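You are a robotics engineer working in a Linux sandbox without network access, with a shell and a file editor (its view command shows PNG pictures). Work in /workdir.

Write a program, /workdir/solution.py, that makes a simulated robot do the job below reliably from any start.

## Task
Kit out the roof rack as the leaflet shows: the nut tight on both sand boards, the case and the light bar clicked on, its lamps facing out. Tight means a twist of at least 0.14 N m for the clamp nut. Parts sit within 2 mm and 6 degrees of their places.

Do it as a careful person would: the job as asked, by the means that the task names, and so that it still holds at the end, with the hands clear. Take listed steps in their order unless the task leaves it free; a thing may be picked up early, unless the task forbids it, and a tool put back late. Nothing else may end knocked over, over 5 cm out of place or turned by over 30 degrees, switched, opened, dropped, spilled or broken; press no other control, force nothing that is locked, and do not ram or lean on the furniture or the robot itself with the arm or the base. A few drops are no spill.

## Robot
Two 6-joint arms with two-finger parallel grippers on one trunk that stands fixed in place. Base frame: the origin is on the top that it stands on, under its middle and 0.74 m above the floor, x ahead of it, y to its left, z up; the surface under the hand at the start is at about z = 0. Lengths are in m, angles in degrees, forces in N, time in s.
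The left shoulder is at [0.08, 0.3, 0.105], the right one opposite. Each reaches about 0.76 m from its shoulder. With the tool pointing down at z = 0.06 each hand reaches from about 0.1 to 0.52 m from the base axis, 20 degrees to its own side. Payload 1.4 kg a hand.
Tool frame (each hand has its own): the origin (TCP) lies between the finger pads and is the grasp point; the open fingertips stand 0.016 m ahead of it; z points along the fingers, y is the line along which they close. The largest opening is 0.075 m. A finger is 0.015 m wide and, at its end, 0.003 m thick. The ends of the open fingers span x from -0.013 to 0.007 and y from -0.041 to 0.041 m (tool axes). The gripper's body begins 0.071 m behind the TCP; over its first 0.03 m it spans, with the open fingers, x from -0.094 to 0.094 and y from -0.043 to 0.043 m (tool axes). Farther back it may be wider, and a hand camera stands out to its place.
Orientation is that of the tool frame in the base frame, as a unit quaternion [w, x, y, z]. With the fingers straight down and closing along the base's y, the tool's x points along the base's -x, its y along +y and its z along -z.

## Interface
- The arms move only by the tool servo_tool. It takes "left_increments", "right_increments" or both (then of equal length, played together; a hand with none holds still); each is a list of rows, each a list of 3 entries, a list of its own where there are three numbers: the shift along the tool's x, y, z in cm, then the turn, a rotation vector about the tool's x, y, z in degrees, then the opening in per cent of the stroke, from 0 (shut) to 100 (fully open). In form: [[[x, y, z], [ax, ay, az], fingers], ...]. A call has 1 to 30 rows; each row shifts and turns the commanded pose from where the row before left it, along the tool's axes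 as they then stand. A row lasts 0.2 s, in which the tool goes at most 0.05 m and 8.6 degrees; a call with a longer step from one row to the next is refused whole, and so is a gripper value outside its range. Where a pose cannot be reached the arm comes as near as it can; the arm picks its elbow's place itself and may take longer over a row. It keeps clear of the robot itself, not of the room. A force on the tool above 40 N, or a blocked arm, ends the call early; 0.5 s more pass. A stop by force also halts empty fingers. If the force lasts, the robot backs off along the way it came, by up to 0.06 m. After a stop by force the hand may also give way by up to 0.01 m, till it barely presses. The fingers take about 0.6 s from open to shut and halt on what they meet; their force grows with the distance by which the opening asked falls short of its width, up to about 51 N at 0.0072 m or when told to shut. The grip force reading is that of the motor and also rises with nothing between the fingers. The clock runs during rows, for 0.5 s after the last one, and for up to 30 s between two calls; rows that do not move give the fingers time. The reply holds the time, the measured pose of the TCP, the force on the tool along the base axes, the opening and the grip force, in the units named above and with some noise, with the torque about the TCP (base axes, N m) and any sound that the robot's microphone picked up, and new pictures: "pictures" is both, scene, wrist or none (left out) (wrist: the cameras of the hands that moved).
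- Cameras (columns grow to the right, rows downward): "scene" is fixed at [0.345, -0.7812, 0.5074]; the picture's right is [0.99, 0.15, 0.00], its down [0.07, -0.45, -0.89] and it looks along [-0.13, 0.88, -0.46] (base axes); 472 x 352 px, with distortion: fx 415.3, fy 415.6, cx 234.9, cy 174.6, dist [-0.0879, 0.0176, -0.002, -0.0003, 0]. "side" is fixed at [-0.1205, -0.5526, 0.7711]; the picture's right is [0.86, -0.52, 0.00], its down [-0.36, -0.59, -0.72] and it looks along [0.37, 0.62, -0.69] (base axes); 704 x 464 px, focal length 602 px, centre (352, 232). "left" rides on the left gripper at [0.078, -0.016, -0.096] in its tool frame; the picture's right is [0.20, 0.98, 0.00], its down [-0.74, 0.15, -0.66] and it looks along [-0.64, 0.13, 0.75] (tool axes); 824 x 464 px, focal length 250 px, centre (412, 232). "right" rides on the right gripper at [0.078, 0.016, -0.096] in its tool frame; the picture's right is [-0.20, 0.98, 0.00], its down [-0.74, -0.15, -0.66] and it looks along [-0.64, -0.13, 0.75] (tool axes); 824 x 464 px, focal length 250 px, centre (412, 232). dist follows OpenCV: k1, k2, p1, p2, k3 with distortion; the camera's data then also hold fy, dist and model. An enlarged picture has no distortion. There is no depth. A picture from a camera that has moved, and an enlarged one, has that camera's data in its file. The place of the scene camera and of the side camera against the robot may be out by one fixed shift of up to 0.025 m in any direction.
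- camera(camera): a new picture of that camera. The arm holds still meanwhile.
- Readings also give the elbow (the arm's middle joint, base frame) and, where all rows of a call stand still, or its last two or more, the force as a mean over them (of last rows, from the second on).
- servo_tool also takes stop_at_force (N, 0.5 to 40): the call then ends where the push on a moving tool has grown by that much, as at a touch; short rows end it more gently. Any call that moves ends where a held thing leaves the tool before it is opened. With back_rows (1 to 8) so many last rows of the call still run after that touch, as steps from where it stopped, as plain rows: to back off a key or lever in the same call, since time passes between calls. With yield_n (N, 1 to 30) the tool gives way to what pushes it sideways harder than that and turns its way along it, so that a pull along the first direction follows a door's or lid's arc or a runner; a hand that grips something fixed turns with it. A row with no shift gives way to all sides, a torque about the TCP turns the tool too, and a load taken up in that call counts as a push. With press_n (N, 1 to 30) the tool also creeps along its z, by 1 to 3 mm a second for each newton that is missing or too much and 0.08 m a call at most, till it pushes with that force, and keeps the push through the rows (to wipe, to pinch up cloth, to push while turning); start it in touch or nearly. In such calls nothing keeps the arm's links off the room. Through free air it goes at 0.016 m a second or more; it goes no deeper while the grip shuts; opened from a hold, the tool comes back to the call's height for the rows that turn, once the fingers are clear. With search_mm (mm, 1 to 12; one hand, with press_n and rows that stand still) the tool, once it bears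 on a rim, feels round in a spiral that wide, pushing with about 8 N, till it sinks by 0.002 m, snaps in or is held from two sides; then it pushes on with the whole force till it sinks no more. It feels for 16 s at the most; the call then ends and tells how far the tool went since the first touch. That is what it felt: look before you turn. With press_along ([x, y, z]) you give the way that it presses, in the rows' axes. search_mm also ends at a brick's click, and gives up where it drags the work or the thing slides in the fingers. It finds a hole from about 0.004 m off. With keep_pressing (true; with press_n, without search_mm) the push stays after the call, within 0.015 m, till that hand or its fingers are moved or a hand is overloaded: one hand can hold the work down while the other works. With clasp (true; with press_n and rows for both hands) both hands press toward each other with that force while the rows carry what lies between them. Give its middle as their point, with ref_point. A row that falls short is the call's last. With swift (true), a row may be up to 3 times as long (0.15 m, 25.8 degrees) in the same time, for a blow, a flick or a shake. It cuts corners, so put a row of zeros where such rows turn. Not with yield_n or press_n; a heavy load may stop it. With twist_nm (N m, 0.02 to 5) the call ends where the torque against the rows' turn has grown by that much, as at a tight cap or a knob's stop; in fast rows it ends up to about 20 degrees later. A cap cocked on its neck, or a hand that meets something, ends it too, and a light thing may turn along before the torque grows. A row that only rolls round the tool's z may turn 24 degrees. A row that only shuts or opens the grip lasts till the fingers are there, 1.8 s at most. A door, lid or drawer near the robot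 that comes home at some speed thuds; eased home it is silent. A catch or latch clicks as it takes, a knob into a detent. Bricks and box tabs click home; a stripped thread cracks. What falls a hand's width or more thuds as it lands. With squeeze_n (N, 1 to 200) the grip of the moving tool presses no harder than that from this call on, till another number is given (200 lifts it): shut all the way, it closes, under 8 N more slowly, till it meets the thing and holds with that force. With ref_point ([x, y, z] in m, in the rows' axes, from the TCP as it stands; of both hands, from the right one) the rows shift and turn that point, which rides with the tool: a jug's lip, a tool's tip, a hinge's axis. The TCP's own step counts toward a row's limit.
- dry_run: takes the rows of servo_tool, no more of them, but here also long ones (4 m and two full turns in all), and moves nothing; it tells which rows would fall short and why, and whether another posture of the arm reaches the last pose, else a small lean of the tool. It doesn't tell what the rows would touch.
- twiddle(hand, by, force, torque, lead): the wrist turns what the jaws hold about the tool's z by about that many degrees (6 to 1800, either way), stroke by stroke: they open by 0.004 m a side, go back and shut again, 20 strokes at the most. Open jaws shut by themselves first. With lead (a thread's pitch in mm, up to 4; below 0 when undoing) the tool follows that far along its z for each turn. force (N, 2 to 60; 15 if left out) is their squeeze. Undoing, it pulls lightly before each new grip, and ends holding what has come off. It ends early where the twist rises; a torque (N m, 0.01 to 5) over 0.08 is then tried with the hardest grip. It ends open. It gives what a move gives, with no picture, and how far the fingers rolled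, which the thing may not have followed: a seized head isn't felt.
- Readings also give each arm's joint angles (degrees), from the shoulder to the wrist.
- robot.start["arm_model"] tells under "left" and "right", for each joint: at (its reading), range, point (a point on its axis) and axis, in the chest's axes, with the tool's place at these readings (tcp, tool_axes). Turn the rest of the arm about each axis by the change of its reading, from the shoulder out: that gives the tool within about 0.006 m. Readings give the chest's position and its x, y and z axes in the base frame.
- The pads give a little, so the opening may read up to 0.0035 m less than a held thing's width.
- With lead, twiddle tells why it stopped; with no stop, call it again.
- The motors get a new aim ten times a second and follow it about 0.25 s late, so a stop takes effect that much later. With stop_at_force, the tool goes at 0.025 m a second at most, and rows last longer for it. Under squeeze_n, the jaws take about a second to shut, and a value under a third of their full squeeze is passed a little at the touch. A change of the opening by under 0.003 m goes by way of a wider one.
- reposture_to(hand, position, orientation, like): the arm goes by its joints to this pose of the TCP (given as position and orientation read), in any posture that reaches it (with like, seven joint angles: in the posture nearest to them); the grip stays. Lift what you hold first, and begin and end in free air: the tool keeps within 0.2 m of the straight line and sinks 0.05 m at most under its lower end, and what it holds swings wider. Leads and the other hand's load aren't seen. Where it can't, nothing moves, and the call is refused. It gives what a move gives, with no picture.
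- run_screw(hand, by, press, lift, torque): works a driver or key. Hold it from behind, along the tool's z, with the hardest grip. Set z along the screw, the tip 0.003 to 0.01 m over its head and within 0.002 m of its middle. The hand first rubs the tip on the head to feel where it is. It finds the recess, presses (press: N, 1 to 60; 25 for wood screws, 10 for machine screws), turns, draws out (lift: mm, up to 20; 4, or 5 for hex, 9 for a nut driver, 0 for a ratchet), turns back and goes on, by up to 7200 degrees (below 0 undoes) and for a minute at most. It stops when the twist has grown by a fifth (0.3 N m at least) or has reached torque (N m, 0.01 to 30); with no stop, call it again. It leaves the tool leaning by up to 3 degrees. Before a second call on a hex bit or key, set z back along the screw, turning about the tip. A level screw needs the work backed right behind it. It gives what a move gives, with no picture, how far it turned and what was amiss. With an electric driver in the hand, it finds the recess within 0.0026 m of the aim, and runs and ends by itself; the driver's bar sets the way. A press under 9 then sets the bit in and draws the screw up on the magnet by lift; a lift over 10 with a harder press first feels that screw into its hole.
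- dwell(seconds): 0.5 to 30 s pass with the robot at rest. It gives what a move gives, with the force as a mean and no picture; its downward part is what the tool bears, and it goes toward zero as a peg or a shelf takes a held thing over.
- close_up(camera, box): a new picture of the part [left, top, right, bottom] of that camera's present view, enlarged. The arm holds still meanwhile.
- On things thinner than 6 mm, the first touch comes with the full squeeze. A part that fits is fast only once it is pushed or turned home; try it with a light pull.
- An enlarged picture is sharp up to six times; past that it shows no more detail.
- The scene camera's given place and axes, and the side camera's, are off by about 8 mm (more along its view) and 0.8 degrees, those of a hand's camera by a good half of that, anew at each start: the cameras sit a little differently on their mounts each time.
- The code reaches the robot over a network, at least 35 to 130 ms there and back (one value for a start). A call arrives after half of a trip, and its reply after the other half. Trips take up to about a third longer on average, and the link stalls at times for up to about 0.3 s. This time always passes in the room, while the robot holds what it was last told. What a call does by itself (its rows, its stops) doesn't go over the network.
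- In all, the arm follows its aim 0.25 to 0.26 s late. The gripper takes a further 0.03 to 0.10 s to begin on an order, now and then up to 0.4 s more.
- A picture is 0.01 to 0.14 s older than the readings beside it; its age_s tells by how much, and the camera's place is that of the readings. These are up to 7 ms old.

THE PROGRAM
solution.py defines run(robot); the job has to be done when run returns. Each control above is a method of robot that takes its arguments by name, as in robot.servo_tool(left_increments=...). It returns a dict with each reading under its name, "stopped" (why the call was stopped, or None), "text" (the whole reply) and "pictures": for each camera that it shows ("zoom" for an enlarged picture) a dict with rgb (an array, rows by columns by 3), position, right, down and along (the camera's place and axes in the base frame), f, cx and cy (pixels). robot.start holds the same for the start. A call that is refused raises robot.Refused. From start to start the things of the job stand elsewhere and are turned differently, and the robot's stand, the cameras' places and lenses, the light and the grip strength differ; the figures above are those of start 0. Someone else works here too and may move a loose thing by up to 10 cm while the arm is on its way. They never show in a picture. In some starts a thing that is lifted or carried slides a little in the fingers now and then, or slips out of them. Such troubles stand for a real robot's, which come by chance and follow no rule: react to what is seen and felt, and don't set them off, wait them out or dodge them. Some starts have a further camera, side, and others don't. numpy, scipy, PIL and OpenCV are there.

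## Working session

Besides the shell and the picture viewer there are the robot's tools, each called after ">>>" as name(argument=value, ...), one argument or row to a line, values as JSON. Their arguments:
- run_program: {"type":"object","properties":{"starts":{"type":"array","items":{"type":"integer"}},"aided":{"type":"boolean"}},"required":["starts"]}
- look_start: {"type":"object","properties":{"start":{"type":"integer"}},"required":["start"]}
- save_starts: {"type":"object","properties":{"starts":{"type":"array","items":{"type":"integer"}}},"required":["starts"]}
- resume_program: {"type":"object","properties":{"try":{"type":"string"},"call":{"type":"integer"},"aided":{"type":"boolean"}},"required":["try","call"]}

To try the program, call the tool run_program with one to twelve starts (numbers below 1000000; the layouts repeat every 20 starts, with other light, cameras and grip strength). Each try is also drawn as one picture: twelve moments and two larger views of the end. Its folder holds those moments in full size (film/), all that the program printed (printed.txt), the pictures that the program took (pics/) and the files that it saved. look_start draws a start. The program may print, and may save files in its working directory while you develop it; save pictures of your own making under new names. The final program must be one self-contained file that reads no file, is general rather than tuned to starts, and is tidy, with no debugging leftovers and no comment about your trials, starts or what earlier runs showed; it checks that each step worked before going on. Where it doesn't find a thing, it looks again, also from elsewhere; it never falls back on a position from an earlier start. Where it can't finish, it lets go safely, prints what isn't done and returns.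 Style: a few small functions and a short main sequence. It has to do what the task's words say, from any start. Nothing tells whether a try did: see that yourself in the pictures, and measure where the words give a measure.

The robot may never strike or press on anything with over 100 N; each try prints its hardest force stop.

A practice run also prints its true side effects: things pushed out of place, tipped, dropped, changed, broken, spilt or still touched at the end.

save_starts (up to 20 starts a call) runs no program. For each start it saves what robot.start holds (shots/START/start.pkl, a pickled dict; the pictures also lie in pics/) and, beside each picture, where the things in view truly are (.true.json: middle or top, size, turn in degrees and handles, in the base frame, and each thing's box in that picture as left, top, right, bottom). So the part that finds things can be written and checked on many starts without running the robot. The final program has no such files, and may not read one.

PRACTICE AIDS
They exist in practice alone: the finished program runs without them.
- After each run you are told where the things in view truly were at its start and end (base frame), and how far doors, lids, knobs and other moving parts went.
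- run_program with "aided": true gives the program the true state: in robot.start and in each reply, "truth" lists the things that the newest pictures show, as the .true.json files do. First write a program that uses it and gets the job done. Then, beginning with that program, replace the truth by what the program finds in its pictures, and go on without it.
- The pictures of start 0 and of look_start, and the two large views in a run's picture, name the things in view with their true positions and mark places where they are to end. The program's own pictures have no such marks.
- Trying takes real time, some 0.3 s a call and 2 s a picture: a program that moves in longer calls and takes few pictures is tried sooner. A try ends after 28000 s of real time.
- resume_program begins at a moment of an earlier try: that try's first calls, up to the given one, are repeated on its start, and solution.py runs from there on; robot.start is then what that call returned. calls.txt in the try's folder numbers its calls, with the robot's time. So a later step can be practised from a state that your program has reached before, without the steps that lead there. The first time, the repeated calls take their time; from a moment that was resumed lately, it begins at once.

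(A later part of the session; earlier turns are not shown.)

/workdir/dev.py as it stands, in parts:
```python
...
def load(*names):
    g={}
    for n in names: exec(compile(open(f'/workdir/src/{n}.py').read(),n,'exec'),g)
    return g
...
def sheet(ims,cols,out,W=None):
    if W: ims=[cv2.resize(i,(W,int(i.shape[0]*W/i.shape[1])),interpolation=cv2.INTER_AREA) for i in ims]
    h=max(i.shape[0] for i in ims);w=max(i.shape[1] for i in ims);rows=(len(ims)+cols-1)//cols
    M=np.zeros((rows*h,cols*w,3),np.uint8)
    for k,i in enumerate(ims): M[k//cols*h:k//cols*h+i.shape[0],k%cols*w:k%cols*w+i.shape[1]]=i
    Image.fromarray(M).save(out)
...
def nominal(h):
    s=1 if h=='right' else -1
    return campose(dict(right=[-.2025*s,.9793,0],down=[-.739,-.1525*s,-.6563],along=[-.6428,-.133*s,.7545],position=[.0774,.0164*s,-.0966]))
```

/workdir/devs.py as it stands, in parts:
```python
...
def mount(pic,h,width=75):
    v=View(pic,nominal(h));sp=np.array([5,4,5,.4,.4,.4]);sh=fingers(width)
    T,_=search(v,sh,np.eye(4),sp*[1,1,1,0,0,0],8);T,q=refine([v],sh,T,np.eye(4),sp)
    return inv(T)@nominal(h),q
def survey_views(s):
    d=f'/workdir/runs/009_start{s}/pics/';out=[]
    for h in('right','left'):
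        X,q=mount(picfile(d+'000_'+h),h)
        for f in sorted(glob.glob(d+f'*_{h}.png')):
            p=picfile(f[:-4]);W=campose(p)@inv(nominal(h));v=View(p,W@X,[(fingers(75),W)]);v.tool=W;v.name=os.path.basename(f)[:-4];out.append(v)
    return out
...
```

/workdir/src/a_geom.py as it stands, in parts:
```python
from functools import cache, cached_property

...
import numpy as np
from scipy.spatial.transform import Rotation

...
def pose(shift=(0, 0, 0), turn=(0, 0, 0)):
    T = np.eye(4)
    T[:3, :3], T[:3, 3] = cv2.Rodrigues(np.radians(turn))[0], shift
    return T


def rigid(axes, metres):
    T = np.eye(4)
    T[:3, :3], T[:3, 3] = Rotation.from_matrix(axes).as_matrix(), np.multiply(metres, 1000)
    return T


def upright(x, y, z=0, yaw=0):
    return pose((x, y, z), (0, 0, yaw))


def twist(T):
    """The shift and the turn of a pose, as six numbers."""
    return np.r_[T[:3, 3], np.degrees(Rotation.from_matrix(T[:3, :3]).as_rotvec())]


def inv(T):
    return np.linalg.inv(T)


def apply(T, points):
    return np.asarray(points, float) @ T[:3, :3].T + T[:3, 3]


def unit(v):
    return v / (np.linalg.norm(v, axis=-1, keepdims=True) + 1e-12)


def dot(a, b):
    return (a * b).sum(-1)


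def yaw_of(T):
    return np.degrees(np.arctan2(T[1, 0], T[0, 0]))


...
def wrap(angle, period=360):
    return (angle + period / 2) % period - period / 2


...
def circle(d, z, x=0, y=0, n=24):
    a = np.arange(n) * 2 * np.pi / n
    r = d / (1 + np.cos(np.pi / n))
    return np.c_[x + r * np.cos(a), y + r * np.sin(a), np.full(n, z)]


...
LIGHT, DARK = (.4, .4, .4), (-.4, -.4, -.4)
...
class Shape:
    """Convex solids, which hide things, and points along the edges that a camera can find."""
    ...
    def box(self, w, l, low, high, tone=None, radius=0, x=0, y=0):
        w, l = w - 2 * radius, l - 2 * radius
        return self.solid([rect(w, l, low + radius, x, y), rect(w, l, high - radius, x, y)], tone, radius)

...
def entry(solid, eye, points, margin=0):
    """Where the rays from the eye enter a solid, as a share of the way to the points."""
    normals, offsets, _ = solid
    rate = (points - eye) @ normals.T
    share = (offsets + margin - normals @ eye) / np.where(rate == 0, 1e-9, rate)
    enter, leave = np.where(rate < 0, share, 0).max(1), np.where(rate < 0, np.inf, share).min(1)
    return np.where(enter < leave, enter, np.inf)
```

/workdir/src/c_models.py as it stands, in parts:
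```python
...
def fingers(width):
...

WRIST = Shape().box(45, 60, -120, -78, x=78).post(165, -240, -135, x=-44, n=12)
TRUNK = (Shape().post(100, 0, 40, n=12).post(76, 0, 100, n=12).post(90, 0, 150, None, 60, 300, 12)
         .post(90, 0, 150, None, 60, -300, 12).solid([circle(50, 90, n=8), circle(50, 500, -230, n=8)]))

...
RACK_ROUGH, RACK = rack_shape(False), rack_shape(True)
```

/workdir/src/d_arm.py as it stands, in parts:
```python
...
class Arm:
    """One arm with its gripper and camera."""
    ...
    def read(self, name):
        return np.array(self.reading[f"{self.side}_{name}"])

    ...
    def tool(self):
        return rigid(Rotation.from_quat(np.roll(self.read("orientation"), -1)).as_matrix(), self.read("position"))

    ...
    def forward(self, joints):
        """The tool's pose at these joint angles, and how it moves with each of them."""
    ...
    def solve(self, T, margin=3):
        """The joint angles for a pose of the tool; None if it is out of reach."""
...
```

View /workdir/pics/a.png

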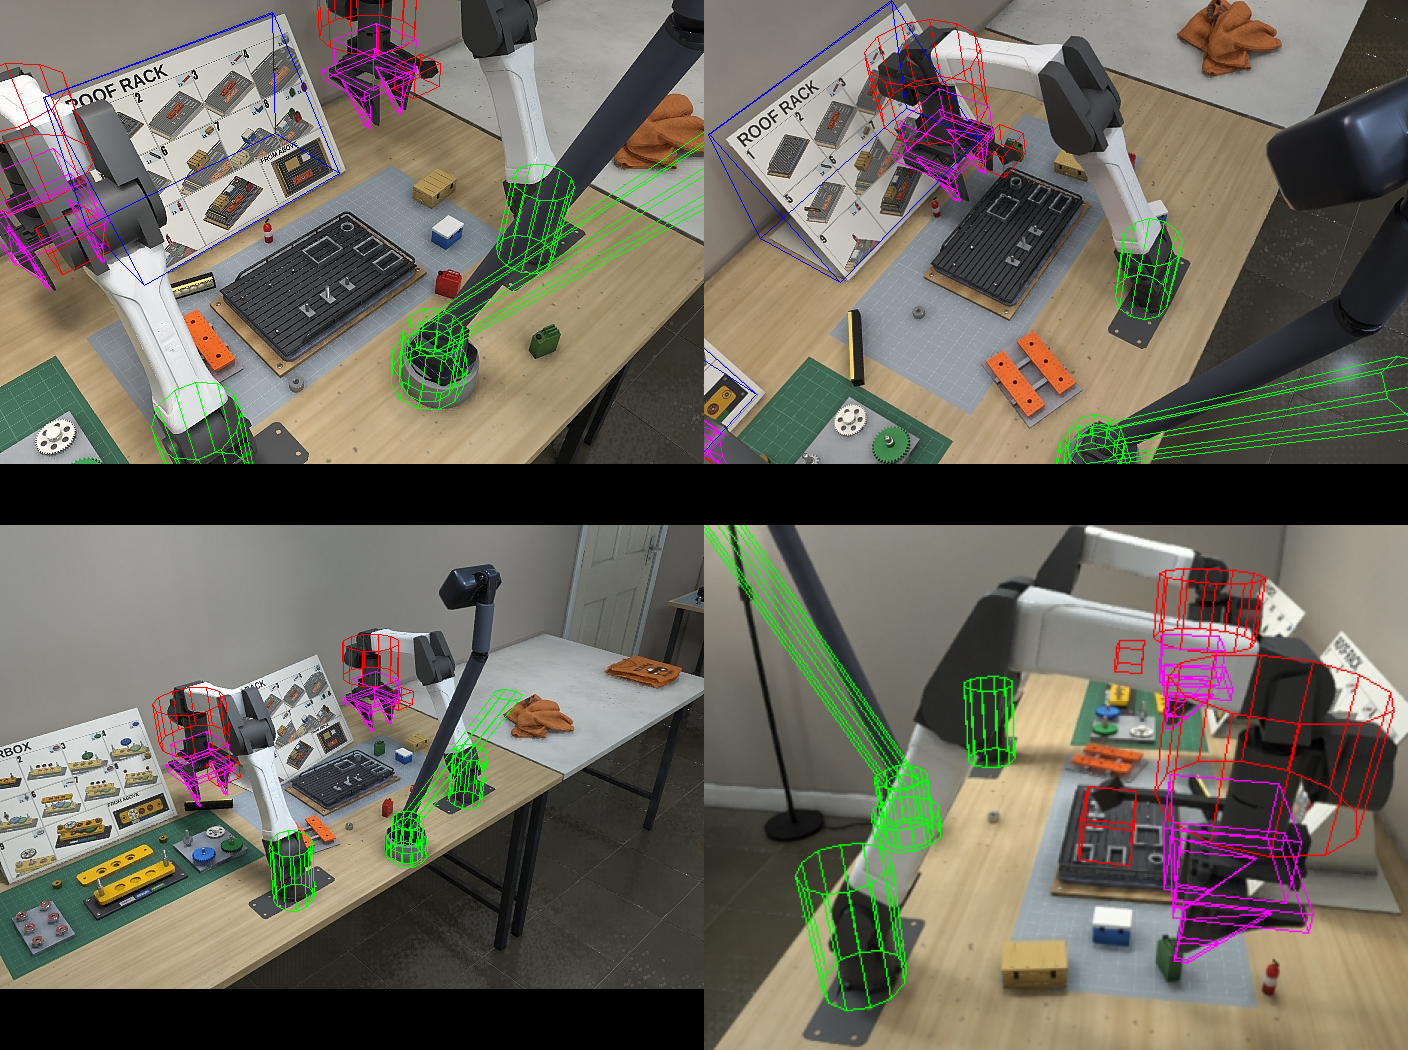

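```bash
cd /workdir && mkdir -p old && cp src/*.py old/ && python3 - <<'E'
s=open('src/c_models.py').read()
s=s.replace("Shape().box(45, 60, -120, -78, x=78)","Shape().box(45, 50, -140, -85, x=82)").replace("circle(50, 500, -230, n=8)","circle(56, 500, -150, n=8)")
open('src/c_models.py','w').write(s)
E
cat > src/b_vision.py <<'E'


# ------------------------------------------------------------------ vision

CELL = 3
TABLE_GRID = np.stack(np.broadcast_arrays(*np.ogrid[-130:680:CELL, -660:660:CELL], 15.), -1)
Fit = namedtuple("Fit", "pose share support")


class View:
    """A picture, the pose of its camera, and the shapes (with poses) that may hide things in it."""

    def __init__(self, picture, camera, screens=()):
        self.rgb = cv2.GaussianBlur(picture["rgb"].astype(np.float32), (0, 0), .6)
        self.log = np.log(self.rgb + 10)
        self.f, self.centre = picture["f"], np.array([picture["cx"], picture["cy"]]) - .5
        self.size = np.array(self.rgb.shape[1::-1])
        self.camera, self.screens, self.slopes = camera, list(screens), {}

    def pixels(self, points):
        c = apply(inv(self.camera), points)
        return c[..., :2] / np.maximum(c[..., 2:], 1) * self.f + self.centre

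    def shows(self, pixels, border=3):
        return ((pixels > border) & (pixels < self.size - 1 - border)).all(-1)

    def hidden(self, points, margin=1.5):
        hidden = np.zeros(len(points), bool)
        for shape, T in self.screens:
            eye, local = apply(inv(T), self.camera[:3, 3]), apply(inv(T), points)
            for solid in shape.solids:
                hidden |= entry(solid, eye, local, margin) < 1
        return hidden

    def slope(self, tone, blur):
        """How a tone changes across the blurred picture."""
        if (tone, blur) not in self.slopes:
            level = cv2.GaussianBlur(self.log @ np.float32(tone if any(tone) else LIGHT), (0, 0), blur)
            self.slopes[tone, blur] = np.dstack(np.gradient(level)[::-1]) * 2.5 * blur
        return self.slopes[tone, blur]

    def from_above(self):
        """The picture laid out on the table's grid, and the cells that it shows well."""
        pixels = self.pixels(TABLE_GRID)
        shown = self.shows(pixels) & (unit(TABLE_GRID - self.camera[:3, 3])[..., 2] < -.5)
        shown[shown] = ~self.hidden(TABLE_GRID[shown], 3)
        return cv2.remap(self.log, np.float32(pixels), None, cv2.INTER_LINEAR), shown


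def blobs(plan, shown, tone, width, count):
    """The table's spots, narrower than the width, that stand out most in a tone: each as a pose along its length."""
    level, window = cv2.GaussianBlur(plan @ np.float32(tone), (0, 0), .7), np.ones((width // CELL | 1,) * 2)
    rise = np.where(shown, level - cv2.dilate(cv2.erode(np.where(shown, level, 99), window), window), 0)
    for _ in range(count):
        peak = rise.argmax()
        if rise.flat[peak] < .15:
            return
        labels = cv2.connectedComponents(np.uint8(rise > .6 * rise.flat[peak]))[1]
        blob = labels == labels.flat[peak]
        rise[cv2.dilate(np.uint8(blob), np.ones((7, 7))) > 0] = 0
        (x, y), sides, yaw = cv2.minAreaRect(np.float32(TABLE_GRID[blob][:, :2]))
        yield upright(x, y, 0, yaw + 90 * (sides[1] > sides[0])), max(sides) + CELL


class Outline:
    """The points of a shape's edges that a view shows with the shape at pose T."""

    def __init__(self, view, shape, T):
        eye, rows = apply(inv(T), view.camera[:3, 3]), shape.rows
        front, other = (dot(rows[:, :3] - eye, rows[:, k:k + 3]) < 0 for k in (6, 9))
        index = np.flatnonzero(np.where(rows[:, 16] < 0, front, front != other))
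        point, along, face, other, tone, radius, owner = np.split(rows[index], [3, 6, 9, 12, 15, 16], 1)
        across = np.cross(along, unit(point - eye))
        out = unit(across) * np.sign(dot(across, other + face * (owner >= 0)))[:, None]
        point = point + radius * out
        probe = point + .5 * np.where(owner < 0, face, out)
        keep = view.shows(view.pixels(apply(T, point))) & ~view.hidden(apply(T, probe))
        for i, solid in enumerate(shape.solids):
            share = entry(solid, eye, probe)
            alike = (owner[:, 0] >= 0) & (solid[2] is None or (tone == solid[2]).all(1))
            keep &= (owner[:, 0] == i) | (share > 1) & ~(alike & np.isfinite(share))
        self.view, self.index, self.tone = view, index[keep], tone[keep]
        self.point, self.out = apply(T, point[keep]), out[keep] @ T[:3, :3].T
        flat = self.out @ view.camera[:3, :2]
        self.pixel, self.normal = view.pixels(self.point), unit(flat)
        self.gain = view.f / apply(inv(view.camera), self.point)[:, 2] / np.linalg.norm(flat, axis=1)
        self.weight = np.linalg.norm(across[keep], axis=1) ** 2

    def slopes(self, frame):
        """How far each point moves along its normal, in pixels, with shifts and turns in a frame."""
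        point, out = apply(inv(frame), self.point), self.out @ frame[:3, :3]
        return self.gain[:, None] * np.c_[out, np.radians(np.cross(point, out))]

    def crossings(self, reach):
        """Along each point's normal: the offsets of the picture's edges, and how well each suits."""
        steps, side = np.arange(-reach - 2, reach + 3), self.normal[:, ::-1] * (1, -1)
        grid = self.pixel[:, None] + steps[:, None] * self.normal[:, None]
        rgb = np.mean([cv2.remap(self.view.rgb, np.float32(grid + k * side[:, None]), None, cv2.INTER_LINEAR,
                                 borderMode=cv2.BORDER_REPLICATE) for k in (-1.5, 0, 1.5)], 0)
        sharp = np.linalg.norm(rgb[:, 2:] - rgb[:, :-2], axis=2)
        before, here, after = sharp[:, :-2], sharp[:, 1:-1], sharp[:, 2:]
        rise = np.log(rgb[:, :-4] + 10) - np.log(rgb[:, 4:] + 10)
        step = np.where(self.tone.any(1)[:, None], dot(rise, self.tone[:, None]), np.abs(rise).mean(2) * 2)
        suit = np.maximum(step - .04, 0) / (np.abs(step) + .2) * ((here >= before) & (here > after))
        return steps[2:-2] + np.clip((after - before) / (4 * here - 2 * before - 2 * after + 1e-6), -.5, .5), suit


def search(view, shape, T, spread, frame, tries=400):
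    """Of many poses spread round T in a frame, the one whose outline best follows the blurred picture."""
    line = Outline(view, shape, T)
    if len(line.point) < 8:
        return T, 0
    pick = np.arange(0, len(line.point), 1 + len(line.point) // 120)
    points, tones, normals, weights = apply(inv(frame), line.point[pick]), line.tone[pick], line.normal[pick], line.weight[pick]
    span = min(np.median(np.linalg.norm(line.slopes(frame) * spread, axis=1)) / 2.5, np.ptp(line.pixel) / 8)
    random, best = np.random.default_rng(0), np.zeros((1, 6))
    for shrink in (1, .4, .15):
        moves = np.vstack([best, best[random.integers(len(best), size=tries)]
                           + random.normal(size=(tries, 6)) * spread * shrink])
        turns = Rotation.from_rotvec(np.radians(moves[:, 3:])).as_matrix()
        pixels = view.pixels(apply(frame, points @ turns.transpose(0, 2, 1) + moves[:, None, :3]))
        u, v = np.moveaxis(np.clip(pixels.round(), 0, view.size - 1).astype(int), 2, 0)
        blur, score = 2 ** round(np.log2(np.clip(span * shrink ** .6, 1, 8))), 0
        for tone in {tuple(t) for t in tones}:
            own = (tones == tone).all(1)
            slope = view.slope(tone, blur)[v[:, own], u[:, own]]
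            step = -dot(slope, normals[own])
            step = (step if any(tone) else np.abs(step)) * view.shows(pixels[:, own], 0)
            score = score + step / (np.linalg.norm(slope, axis=2) + .2) @ weights[own]
        score = score / weights.sum() - .004 * ((moves / spread) ** 2).sum(1)
        best = moves[np.argsort(-score)[:8]]
    return frame @ pose(best[0, :3], best[0, 3:]) @ inv(frame) @ T, score.max()


def refine(views, shape, T, prior, spread, frame, reaches=(8, 4, 2)):
    """Fits a pose to the views' edges, held to the prior by its spread in a frame.

    The fit tells the share of the outline that lies on fitting edges, and how many points do."""
    firmness = np.diag(1 / np.square(spread))
    for reach in reaches:
        lines = [line for line in (Outline(view, shape, T) for view in views) if len(line.point)]
        if sum(len(line.point) for line in lines) < 8:
            return Fit(T, 0, 0)
        J, weight, offsets, suit = (np.concatenate(part) for part in zip(
            *[(line.slopes(frame), line.weight, *line.crossings(reach + 1)) for line in lines]))
        move, strayed, each = np.zeros(6), twist(inv(frame) @ T @ inv(prior) @ frame), np.arange(len(J))
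        for width in reach * np.array([.8, .6, .45, .35, .3]):
            misses = offsets - (J @ move)[:, None]
            best = (suit * np.exp(-.5 * (misses / (width + .5)) ** 2)).argmax(1)
            miss, found = misses[each, best], suit[each, best]
            w = weight * found / (1 + (miss / width) ** 2) ** 2 / (1 + width ** 2)
            move += np.linalg.solve(J.T * w @ J + firmness, J.T @ (w * miss) - firmness @ (strayed + move))
        T = frame @ pose(move[:3], move[3:]) @ inv(frame) @ T
    support = weight @ ((np.abs(miss) < 1.2) & (found > .15))
    return Fit(T, support / weight.sum(), support)
E
sed -i 's/^from functools import cache, cached_property/from collections import namedtuple\nfrom functools import cache, cached_property/' src/a_geom.py
python3 - <<'E'
s=open('/workdir/devs.py').read()
s=s.replace("""    T,_=search(v,sh,np.eye(4),sp*[1,1,1,0,0,0],8);T,q=refine([v],sh,T,np.eye(4),sp)
    return inv(T)@nominal(h),q""","""    I=np.eye(4);T,_=search(v,sh,I,sp,I,800);T,q,_=refine([v],sh,T,I,sp,I)
    return inv(T)@nominal(h),q""")
s+='''
def draw(view,items,k=1,gamma=.7):
    im=(255*(view.rgb/255.)**gamma).astype(np.uint8)
    if k!=1: im=cv2.resize(im,None,fx=k,fy=k,interpolation=cv2.INTER_CUBIC)
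    im=np.ascontiguousarray(im)
    for shape,T in items:
        l=Outline(view,shape,T)
        if not len(l.point): continue
        off,suit=l.crossings(2);ok=((np.abs(off)<1.2)&(suit>.15)).any(1)
        for p,o in zip(l.pixel,ok): cv2.circle(im,tuple(int(round(c)) for c in ((p+.5)*k-.5)*16),14,(0,255,0) if o else (255,0,255),-1,cv2.LINE_AA,4)
    return im
np.set_printoptions(precision=1,suppress=True,linewidth=200)
'''
open('/workdir/devs.py','w').write(s)
E
cat > t8.py <<'E'
from devs import *
import time
out={}
for s in(21,22,25,26,28,32,37,39):
    V=survey_views(s);fits=[];t=time.time()
    for v in V:
        plan,shown=v.from_above();best=Fit(None,0,0)
        for G,size in blobs(plan,shown,DARK,230,2):
            if size<120: continue
            G=upright(*G[:2,3]);T0=G@upright(-42,20);sp=np.array([25,30,3,1,1,4])
            T,sc=search(v,RACK_ROUGH,T0,sp,G,2000);f=refine([v],RACK_ROUGH,T,T0,[40,40,8,3,3,8],G)
            if f.support>best.support: best=f
        fits.append(best)
    print(s,round(time.time()-t,1),' '.join(f'{f.share:.2f}/{f.support:.0f}' for f in fits))
    b=max(fits,key=lambda f:f.support*f.share);R0=upright(*b.pose[:2,3],0,yaw_of(b.pose));out[s]=[]
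    for v in V:
        sp=np.array([6,6,6,2,2,2]);T,sc=search(v,RACK_ROUGH,R0,sp,v.tool,2000);f=refine([v],RACK_ROUGH,T,R0,sp,v.tool)
        if f.share>.55 and f.support>120:
            f=refine([v],RACK,f.pose,R0,sp,v.tool,(3,2));out[s].append((v.name,v.tool,f))
            if s in(21,22,28): print('   ',v.name,round(f.share,2),round(f.support),twist(f.pose))
pickle.dump({s:[(n,W,tuple(f)) for n,W,f in o] for s,o in out.items()},open('rackfits.pkl','wb'))
E
python3 t8.py
```

```text
21 3.9 0.00/0 0.28/105 0.07/37 0.94/604 0.00/0 0.23/57 0.21/81 0.00/0 0.00/0 0.00/0 0.00/0 0.26/167 0.12/64 0.00/0
    000_right 0.87 231 [294.1 -64.7  -6.1   0.7  -1.9  -0.3]
    002_right 0.97 1067 [294.6 -49.7   8.8   2.2  -1.6  -0.3]
    004_right 0.9 1053 [292.7 -48.3   7.    2.5  -1.   -0.1]
    005_right 0.84 696 [299.2 -59.    5.6   1.1  -1.8  -0.2]
    007_right 0.92 816 [290.7 -46.5   8.2   2.7  -0.7  -0.3]
    009_right 0.84 165 [302.3 -69.3  -3.1  -1.7  -2.2  -0.5]
    016_left 0.77 517 [290.5 -50.5  -8.2   1.5   1.6   0.9]
22 4.1 0.27/108 0.17/89 0.17/84 0.00/0 0.00/0 0.16/76 0.12/62 0.00/0 0.01/6 0.20/83 0.00/0 0.00/0 0.17/90 0.88/477
    004_right 0.86 802 [204.8  34.6  -1.1  -0.3   0.7  -7.5]
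    005_right 0.88 267 [217.9  38.3  -8.4  -3.3   1.2  -7.1]
    015_left 0.92 643 [176.   52.6 -10.3   2.8   4.    0.3]
    017_left 0.9 880 [182.7  59.5  -8.1   3.3   3.5   0.2]
25 4.2 0.00/0 0.00/0 0.14/71 0.10/52 0.10/49 0.06/34 0.17/58 0.00/0 0.13/56 0.23/112 0.00/0 0.00/0 0.00/0 0.12/61
26 5.1 0.00/0 0.00/0 0.05/15 0.95/544 0.00/0 0.32/37 0.14/68 0.00/0 0.14/54 0.11/32 0.26/51 0.34/171 0.00/0 0.00/0
28 3.6 0.00/0 0.00/0 0.11/56 0.93/554 0.00/0 0.12/26 0.17/64 0.00/0 0.10/33 0.16/65 0.00/0 0.00/0 0.14/70 0.88/274
    000_right 0.89 295 [290.9 -60.2   9.8   2.1   1.2  -1.3]
    002_right 0.93 1074 [279.5 -54.3   2.6   2.6   2.3  -0.4]
    004_right 0.87 1023 [276.1 -59.2  -1.4   1.7   2.9   0.1]
    005_right 0.84 672 [284.6 -61.5   3.3   1.5   1.2  -0.4]
    007_right 0.93 839 [275.9 -64.2  -3.9   1.    2.5  -0.1]
    009_right 0.92 228 [292.4 -60.9   5.    0.8   0.6  -0.9]
    017_left 0.76 444 [281.8 -73.4  10.   -2.    1.2  -0.1]
32 3.6 0.00/0 0.00/0 0.09/46 0.86/376 0.00/0 0.21/27 0.16/69 0.00/0 0.00/0 0.09/28 0.00/0 0.23/122 0.00/0 0.20/95
37 4.0 0.02/8 0.16/78 0.12/66 0.00/0 0.00/0 0.17/21 0.18/55 0.00/0 0.13/48 0.10/30 0.00/0 0.29/84 0.00/0 0.89/511
39 4.5 0.11/39 0.00/0 0.00/0 0.00/0 0.17/107 0.20/80 0.15/43 0.97/477 0.14/56 0.14/41 0.00/0 0.22/147 0.00/0 0.21/100
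```

```bash
cd /workdir && cat > t9.py <<'E'
from devs import *
ims=[]
for s,ks in((21,(2,5,3)),(22,(3,5,12)),(25,(0,2,4)),(32,(2,3,13))):
    V=survey_views(s)
    for k in ks:
        v=V[k];plan,shown=v.from_above();im=np.ascontiguousarray((np.exp(plan)-10).clip(0,255).astype(np.uint8)*shown[...,None]);im=cv2.resize(im,None,fx=1.5,fy=1.5)
        for G,size in blobs(plan,shown,DARK,230,2):
            c=(G[:2,3]-(-130,-660))/3*1.5;d=G[:2,0]*size/4
            cv2.line(im,tuple((c-d)[::-1].astype(int)),tuple((c+d)[::-1].astype(int)),(255,0,255),2)
        ims.append(im[::-1,::-1])
sheet(ims,3,'pics/a.png',520)
E
python3 t9.py
```

```text
(no output)
```

View /workdir/pics/a.png

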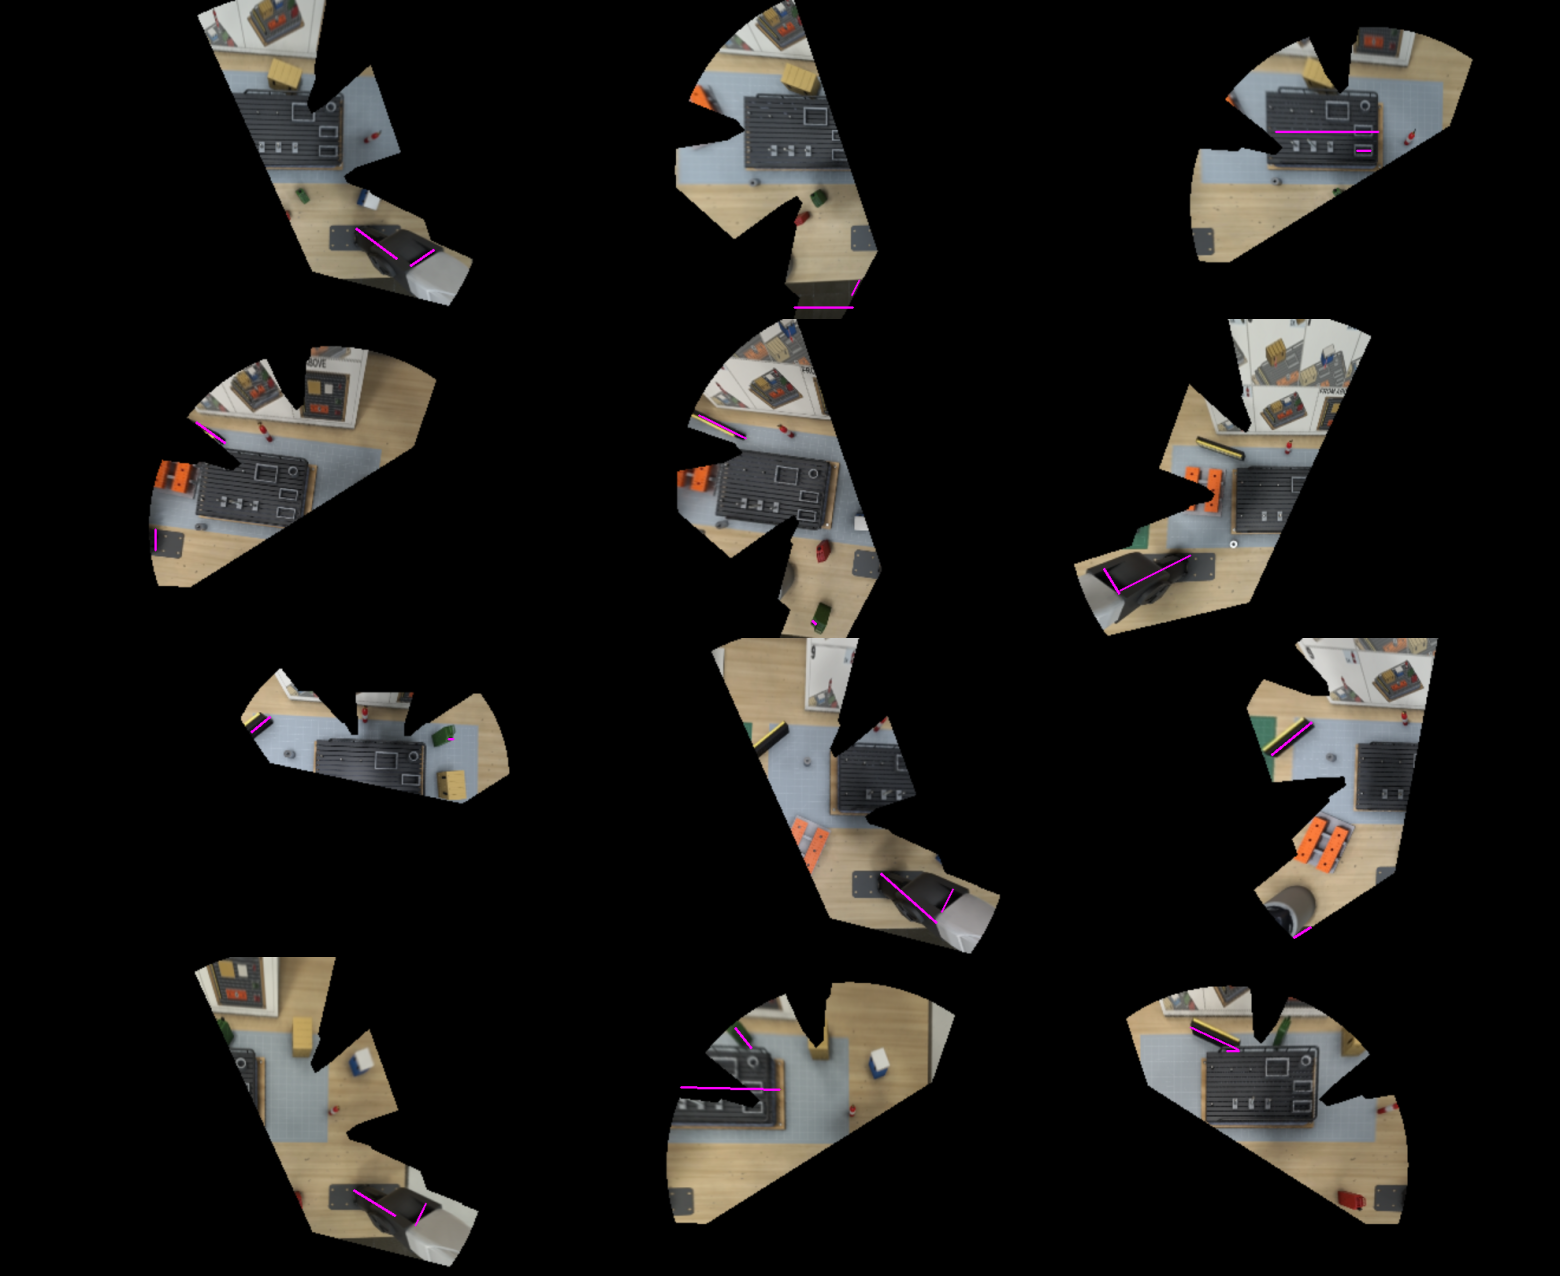

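```bash
cd /workdir && cat > t8.py <<'E'
from devs import *
import time
out={}
def darkest(views):
    dark=0
    for v in views:
        plan,shown=v.from_above();level=plan.mean(2)
        dark=dark+shown*np.sign(np.percentile(level[shown],80)-.55-level)
    score=cv2.blur(np.clip(dark,-1,1),(252//CELL,162//CELL))
    return upright(*TABLE_GRID.reshape(-1,3)[score.argmax(),:2]-(42,-20))
for s in(21,22,25,26,28,32,37,39):
    V=survey_views(s);t=time.time();R0=darkest(V);out[s]=[];txt=[]
    for v in V:
        sp=np.array([8,8,5,2,2,3.5]);F=upright(*v.tool[:3,3])
        T,sc=search(v,RACK_ROUGH,R0,sp,F,2500);f=refine([v],RACK_ROUGH,T,R0,sp*2,F)
        txt.append(f'{f.share:.2f}/{f.support:.0f}')
        if f.share>.55 and f.support>120:
            f=refine([v],RACK,f.pose,R0,sp*2,F,(3,2));out[s].append((v.name,v.tool,f))
    print(s,round(time.time()-t,1),R0[:2,3],' '.join(txt))
pickle.dump({s:[(n,W,tuple(f)) for n,W,f in o] for s,o in out.items()},open('rackfits.pkl','wb'))
E
python3 t8.py; cat > t10.py <<'E'
from devs import *
from scipy.optimize import least_squares
D=pickle.load(open('rackfits.pkl','rb'))
class R: start=pickle.load(open('shots/3/start.pkl','rb'))
A={h:Arm(R,h) for h in('left','right')}
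for s,obs in D.items():
    O=[(n.split('_')[1],A[n.split('_')[1]].solve(W,-10),inv(W)@f[0],f[2],n) for n,W,f in obs if f[2]>300]
    m=np.mean([f[0][:2,3] for _,_,f in obs],0)
    def res(x,show=False):
        Rk=upright(x[0],x[1],0,x[2]);r=[]
        for h,q,M,sup,n in O:
            k=3+9*(h=='left');W=A[h].forward(q+x[k:k+6])[0]@pose(turn=x[k+6:k+9]);e=twist(inv(W)@Rk@inv(M));r.append(e/[1,1,1,.2,.2,.2])
            if show: print('     ',n,round(sup),e)
        return np.r_[np.concatenate(r),x[3:]/np.tile([1.5]*6+[.4]*3,2)]
    x=least_squares(res,np.r_[m,0,np.zeros(18)]).x
    print(s,'rack',x[:3],'right',x[3:9],x[9:12],'left',x[12:18],x[18:]);res(x,s in(21,22,25,28))
E
python3 t10.py
```

```text
21 7.5 [296. -46.] 0.95/169 0.94/146 0.98/585 0.94/605 0.95/495 0.97/459 0.95/92 0.90/153 0.00/0 0.80/24 0.90/22 0.16/4 0.73/115 0.83/294
22 5.4 [209.  29.] 0.00/0 0.00/0 1.00/421 0.90/521 0.96/222 0.89/523 0.92/288 0.97/141 0.00/0 0.00/0 0.00/0 0.00/0 0.40/137 0.44/238
25 6.0 [ 290. -259.] 0.93/322 0.98/479 0.93/278 0.87/307 0.74/181 0.97/84 0.00/0 0.93/638 0.96/382 0.92/265 0.00/0 0.00/0 0.00/0 0.82/218
26 2.9 [-172.   35.] 0.00/0 0.00/0 0.00/0 0.00/0 0.10/5 0.21/51 0.17/30 0.00/0 0.00/0 0.17/24 0.00/0 0.00/0 0.00/0 0.00/0
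28 6.8 [284. -64.] 0.90/208 0.95/146 0.94/562 0.93/553 0.90/457 0.97/465 0.90/76 0.95/190 0.00/0 0.75/17 0.92/22 0.00/0 0.81/98 0.77/239
32 5.1 [296. 143.] 0.46/9 0.00/0 1.00/129 0.86/377 0.81/108 0.88/371 0.93/374 0.00/0 0.00/0 0.00/0 0.89/121 0.81/82 0.93/653 0.88/603
37 6.0 [299.  74.] 0.86/19 0.20/7 0.93/395 0.82/415 0.79/210 0.89/495 0.89/174 0.83/17 0.00/0 0.00/0 0.74/57 0.43/41 0.90/409 0.90/514
39 3.0 [-172.  -19.] 0.00/0 0.00/0 0.00/0 0.00/0 0.24/12 0.14/37 0.12/19 0.00/0 0.00/0 0.06/15 0.00/0 0.00/0 0.00/0 0.00/0
21 rack [286.6 -70.   -1.8] right [-0.5 -0.3  0.8  2.1  1.1  1. ] [ 0.  -0.2 -0.1] left [ 1.9 -0.4  0.2 -1.9 -0.3 -0.8] [-0.  -0.2  0.1]
      002_right 1063 [-2.1  0.1 -1.  -0.1  0.  -0.1]
      004_right 1056 [-0.3 -0.5 -0.1  0.2  0.1  0. ]
      005_right 691 [-1.8  1.6  0.1  0.  -0.5  0.2]
      007_right 819 [-0.2 -0.1  0.7 -0.1  0.4 -0.2]
      016_left 519 [ 0.1 -0.1  0.2 -0.  -0.   0. ]
22 rack [192.7  34.6  -0.3] right [ 0.   0.8 -0.5 -0.6 -1.5 -6.6] [-0.3 -0.  -0.4] left [0. 0. 0. 0. 0. 0.] [0. 0. 0.]
      002_right 601 [-1.2 -0.3 -2.  -0.   0.1 -0. ]
      004_right 813 [-0.5 -0.3 -1.5  0.2 -0.2 -0. ]
      007_right 778 [-1.   0.2  1.   0.1 -0.2  0. ]
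      008_right 503 [-0.1 -0.1  2.3 -0.4  0.3 -0.1]
25 rack [ 290.6 -271.2   -1. ] right [ 0.   0.  -0.3 -0.2  2.5 -0.5] [-0.  -0.2 -0.1] left [0. 0. 0. 0. 0. 0.] [0. 0. 0.]
      000_right 655 [-1.6 -0.4 -1.3 -0.3 -0.1  0.1]
      001_right 866 [-0.3 -0.7 -0.6 -0.9 -0.1  0.1]
      002_right 558 [-1.1 -1.5  2.4 -0.5 -1.2 -0.1]
      004_right 684 [-0.4  0.2  1.7  0.9  0.1  0. ]
      005_right 518 [-2.   1.2 -0.8  0.2  0.4 -0.1]
      009_right 992 [-0.8  1.1 -0.9 -0.  -0.2  0.1]
      011_right 552 [-1.5 -0.  -0.8 -0.   0.7  0. ]
      012_right 360 [ 0.2  0.5 -0.1  0.6  0.4 -0.1]
numpy/_core/fromnumeric.py:3860: RuntimeWarning: Mean of empty slice.
  return _methods._mean(a, axis=axis, dtype=dtype,
numpy/_core/_methods.py:144: RuntimeWarning: invalid value encountered in scalar divide
  ret = ret.dtype.type(ret / rcount)
Traceback (most recent call last):
  File "/workdir/t10.py", line 15, in <module>
    x=least_squares(res,np.r_[m,0,np.zeros(18)]).x
      ~~~~~~~~~~~~~^^^^^^^^^^^^^^^^^^^^^^^^^^^^^
ValueError: Initial guess is outside of provided bounds
```

```bash
cd /workdir && df -h . | tail -1; python3 - <<'E'
import pickle
L=pickle.load(open('runs/006_start13/log.pkl','rb'))
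print([k for k in L[2][1]],L[2][1]['text'][:300])
E
cat > src/d_arm.py <<'E'


# -------------------------------------------------------------------- arms

DOWN = pose(turn=(0, 180, 0))
STROKE = 75
MOVING = [0, 1, 3, 4, 5, 6]
BACK_OFF = np.array([1.2, -1.3, -1.5, 2, .8, 1])


class Trouble(Exception):
    """A step did not work."""


def raised(T, height):
    return pose((0, 0, height)) @ T


def camera_pose(picture):
    return rigid(np.transpose([picture[axis] for axis in ("right", "down", "along")]), picture["position"])


class Arm:
    """One arm with its gripper and camera. Its poses are true ones: the readings with the joints' offsets."""

    def __init__(self, robot, side):
        self.robot, self.side, self.opening, self.held = robot, side, STROKE, None
        model, chest = robot.start["arm_model"][side], robot.start["chest position"]
        self.zero, self.limits, points, axes = (np.array(model[k])[MOVING] for k in ("at", "range", "point", "axis"))
        self.points, self.axes, self.offsets = (points + chest) * 1000, unit(axes), np.zeros(6)
        self.at_zero = rigid(np.transpose(model["tool_axes"]), np.add(model["tcp"], chest))
        self.base, self.inward = self.points[0, :2], -np.sign(self.points[0, 1])
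        self.take(robot.start)
        self.picture = robot.start["pictures"][side]
        self.mount = inv(self.tool) @ camera_pose(self.picture)
        view, spread, here = View(self.picture, self.mount), (5, 4, 5, .4, .4, .4), np.eye(4)
        seen, _ = search(view, fingers(STROKE), here, spread, here, 1500)
        self.mount = inv(refine([view], fingers(STROKE), seen, here, spread, here).pose) @ self.mount

    def take(self, reply):
        """Keeps a reply's readings."""
        read = {key[len(self.side) + 1:]: value for key, value in reply.items() if key.startswith(self.side)}
        tool = rigid(Rotation.from_quat(np.roll(read["orientation"], -1)).as_matrix(), read["position"])
        self.joints = self.converge(tool, np.array(read["joint angles"])[MOVING])[0]
        self.reply, self.width = reply, read["width"] * 1000
        return reply

    @property
    def tool(self):
        return self.pose_at(self.joints)

    def pose_at(self, joints):
        return self.forward(joints + self.offsets)[0]

    def forward(self, joints):
        """The tool's pose at these joint angles, and how it moves with each of them."""
        T, points, axes = np.eye(4), np.zeros((6, 3)), np.zeros((6, 3))
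        for i, (point, axis) in enumerate(zip(self.points, self.axes)):
            points[i], axes[i] = apply(T, point), T[:3, :3] @ axis
            turn = pose(turn=axis * (joints[i] - self.zero[i]))
            turn[:3, 3] = point - turn[:3, :3] @ point
            T = T @ turn
        T = T @ self.at_zero
        return T, np.c_[np.radians(np.cross(axes, T[:3, 3] - points)), axes].T

    def converge(self, T, joints):
        for _ in range(15):
            now, slopes = self.forward(joints)
            error = np.r_[T[:3, 3] - now[:3, 3], twist(T @ inv(now))[3:]]
            if np.abs(error).max() < .01:
                return joints, True
            step = np.linalg.solve(slopes.T @ slopes + 1e-3 * np.eye(6), slopes.T @ error)
            joints = joints + step * min(1, 30 / np.abs(step).max())
        return joints, False

    def bearing(self, T):
        return np.degrees(np.arctan2(*(T[:2, 3] - self.base)[::-1]))

    def slack(self, joints):
        """How far the joints are from their limits."""
        return min((joints - self.limits[:, 0]).min(), (self.limits[:, 1] - joints).min())

    def solve(self, T, margin=3):
        """The joint readings for a pose of the tool; None if it is out of reach."""
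        swing, roll = self.bearing(T), wrap(yaw_of(T @ DOWN) - self.bearing(T))
        joints, reached = self.converge(T, np.r_[swing * self.axes[0, 2], self.zero[1:5], roll * self.axes[5, 2]])
        return joints - self.offsets if reached and self.slack(joints - self.offsets) > margin else None

    def polar(self, bearing, radius, z, roll=0, lean=0):
        """A pose of the tool about the arm's base; the bearing and the roll count inward."""
        swing = upright(*self.base, 0, bearing * self.inward)
        return swing @ pose((radius, 0, z), (0, -lean, 0)) @ upright(0, 0, 0, roll * self.inward) @ DOWN

    def path(self, stations, stride=7):
        """Joint angles in small steps from here through the stations."""
        path = []
        for before, after in zip((self.joints, *stations), stations):
            move = twist(inv(self.pose_at(before)) @ self.pose_at(after))
            size = max(np.abs(after - before).max(), np.linalg.norm(move[3:]), np.linalg.norm(move[:3]) / 5)
            path += list(np.linspace(before, after, 2 + int(size / stride))[1:])
        return path

    def servo(self, rows, **options):
        """Plays rows of shifts and turns, and tells why the arm was stopped, if it was."""
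        rows = [[list(row[:3] / 10), list(row[3:]), 100 * self.opening / STROKE] for row in rows]
        for i in range(0, len(rows), 30):
            if self.take(self.robot.servo_tool(**{self.side + "_increments": rows[i:i + 30]}, **options))["stopped"]:
                break
        if self.held and self.width < 5:
            name, self.held = self.held.part.name, None
            raise Trouble(f"the {name} slipped out of the fingers")
        return self.reply["stopped"]

    def follow(self, stations, stride=7, **options):
        poses, rows = [self.forward(joints)[0] for joints in (self.joints, *self.path(stations, stride))], []
        for before, after in zip(poses, poses[1:]):
            move = twist(inv(before) @ after)
            pieces = 1 + int(max(np.linalg.norm(move[:3]) / 49, np.linalg.norm(move[3:]) / 8.5))
            rows += [move / pieces] * pieces
        return self.servo(rows, **options)

    def move(self, stations, stride=7):
        if any(joints is None for joints in stations):
            raise Trouble("a pose is out of reach")
        if stopped := self.follow(stations, stride):
            raise Trouble(f"the {self.side} arm was stopped: {stopped}")

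    def line(self, T):
        """Stations along the straight way to a pose, as far as the arm reaches."""
        move = twist(inv(self.tool) @ T)
        shares = np.linspace(0, 1, 2 + int(np.linalg.norm(move[:3]) / 15))[1:]
        stations = (self.solve(self.tool @ pose(move[:3] * share, move[3:] * share), .3) for share in shares)
        return list(takewhile(lambda joints: joints is not None, stations)) or [None]

    def settle(self, T, tolerance):
        """Brings the tool to a pose, coming down the same way each time so that the joints' friction acts alike."""
        goal = self.solve(T, .3)
        if goal is None:
            raise Trouble("a pose is out of reach")
        for turn in range(5):
            back = np.clip(goal + BACK_OFF, *(self.limits + (.3, -.3)).T)
            self.move([back, back, goal], 1.2)
            if turn and np.linalg.norm((self.tool - T)[:3, 3] * (1, 1, .5)) < tolerance:
                break

    def grip(self, opening):
        self.opening = min(opening, STROKE)
        self.servo([np.zeros(6)] * 4)

    def shoot(self, points=None):
        """A new picture; with points, enlarged to the part of the view that holds them."""
        if points is None:
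            return self.take(self.robot.camera(camera=self.side))["pictures"][self.side]
        whole = View(self.picture, self.tool @ self.mount)
        pixels = np.clip(whole.pixels(points), 0, whole.size)
        half = whole.size / 2 * np.clip(((np.ptp(pixels, axis=0) + 20) / whole.size).max(), .2, 1)
        middle = np.clip((pixels.min(0) + pixels.max(0)) / 2, half, whole.size - half)
        box = [int(edge) for edge in (*middle - half, *middle + half)]
        return self.robot.close_up(camera=self.side, box=box)["pictures"]["zoom"]
E
sed -i 's/^from functools import cache, cached_property/from functools import cache, cached_property\nfrom itertools import product, takewhile/; s/^from scipy.spatial.transform import Rotation/from scipy.optimize import least_squares\nfrom scipy.spatial.transform import Rotation/' src/a_geom.py; head -12 src/a_geom.py
```

```text
/dev/vda        252G  2.0G   80G   3% /
['stopped', 'text', '4.99 times; it has an f, cx and cy of its own', 'truth', 'pictures'] 4.99 times; it has an f, cx and cy of its own
from collections import namedtuple
from functools import cache, cached_property
from itertools import product, takewhile

import cv2
import numpy as np
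from scipy.optimize import least_squares
from scipy.spatial.transform import Rotation

# Lengths are in mm and angles in degrees. A pose is a 4 x 4 matrix.

# ---------------------------------------------------------------- geometry
```

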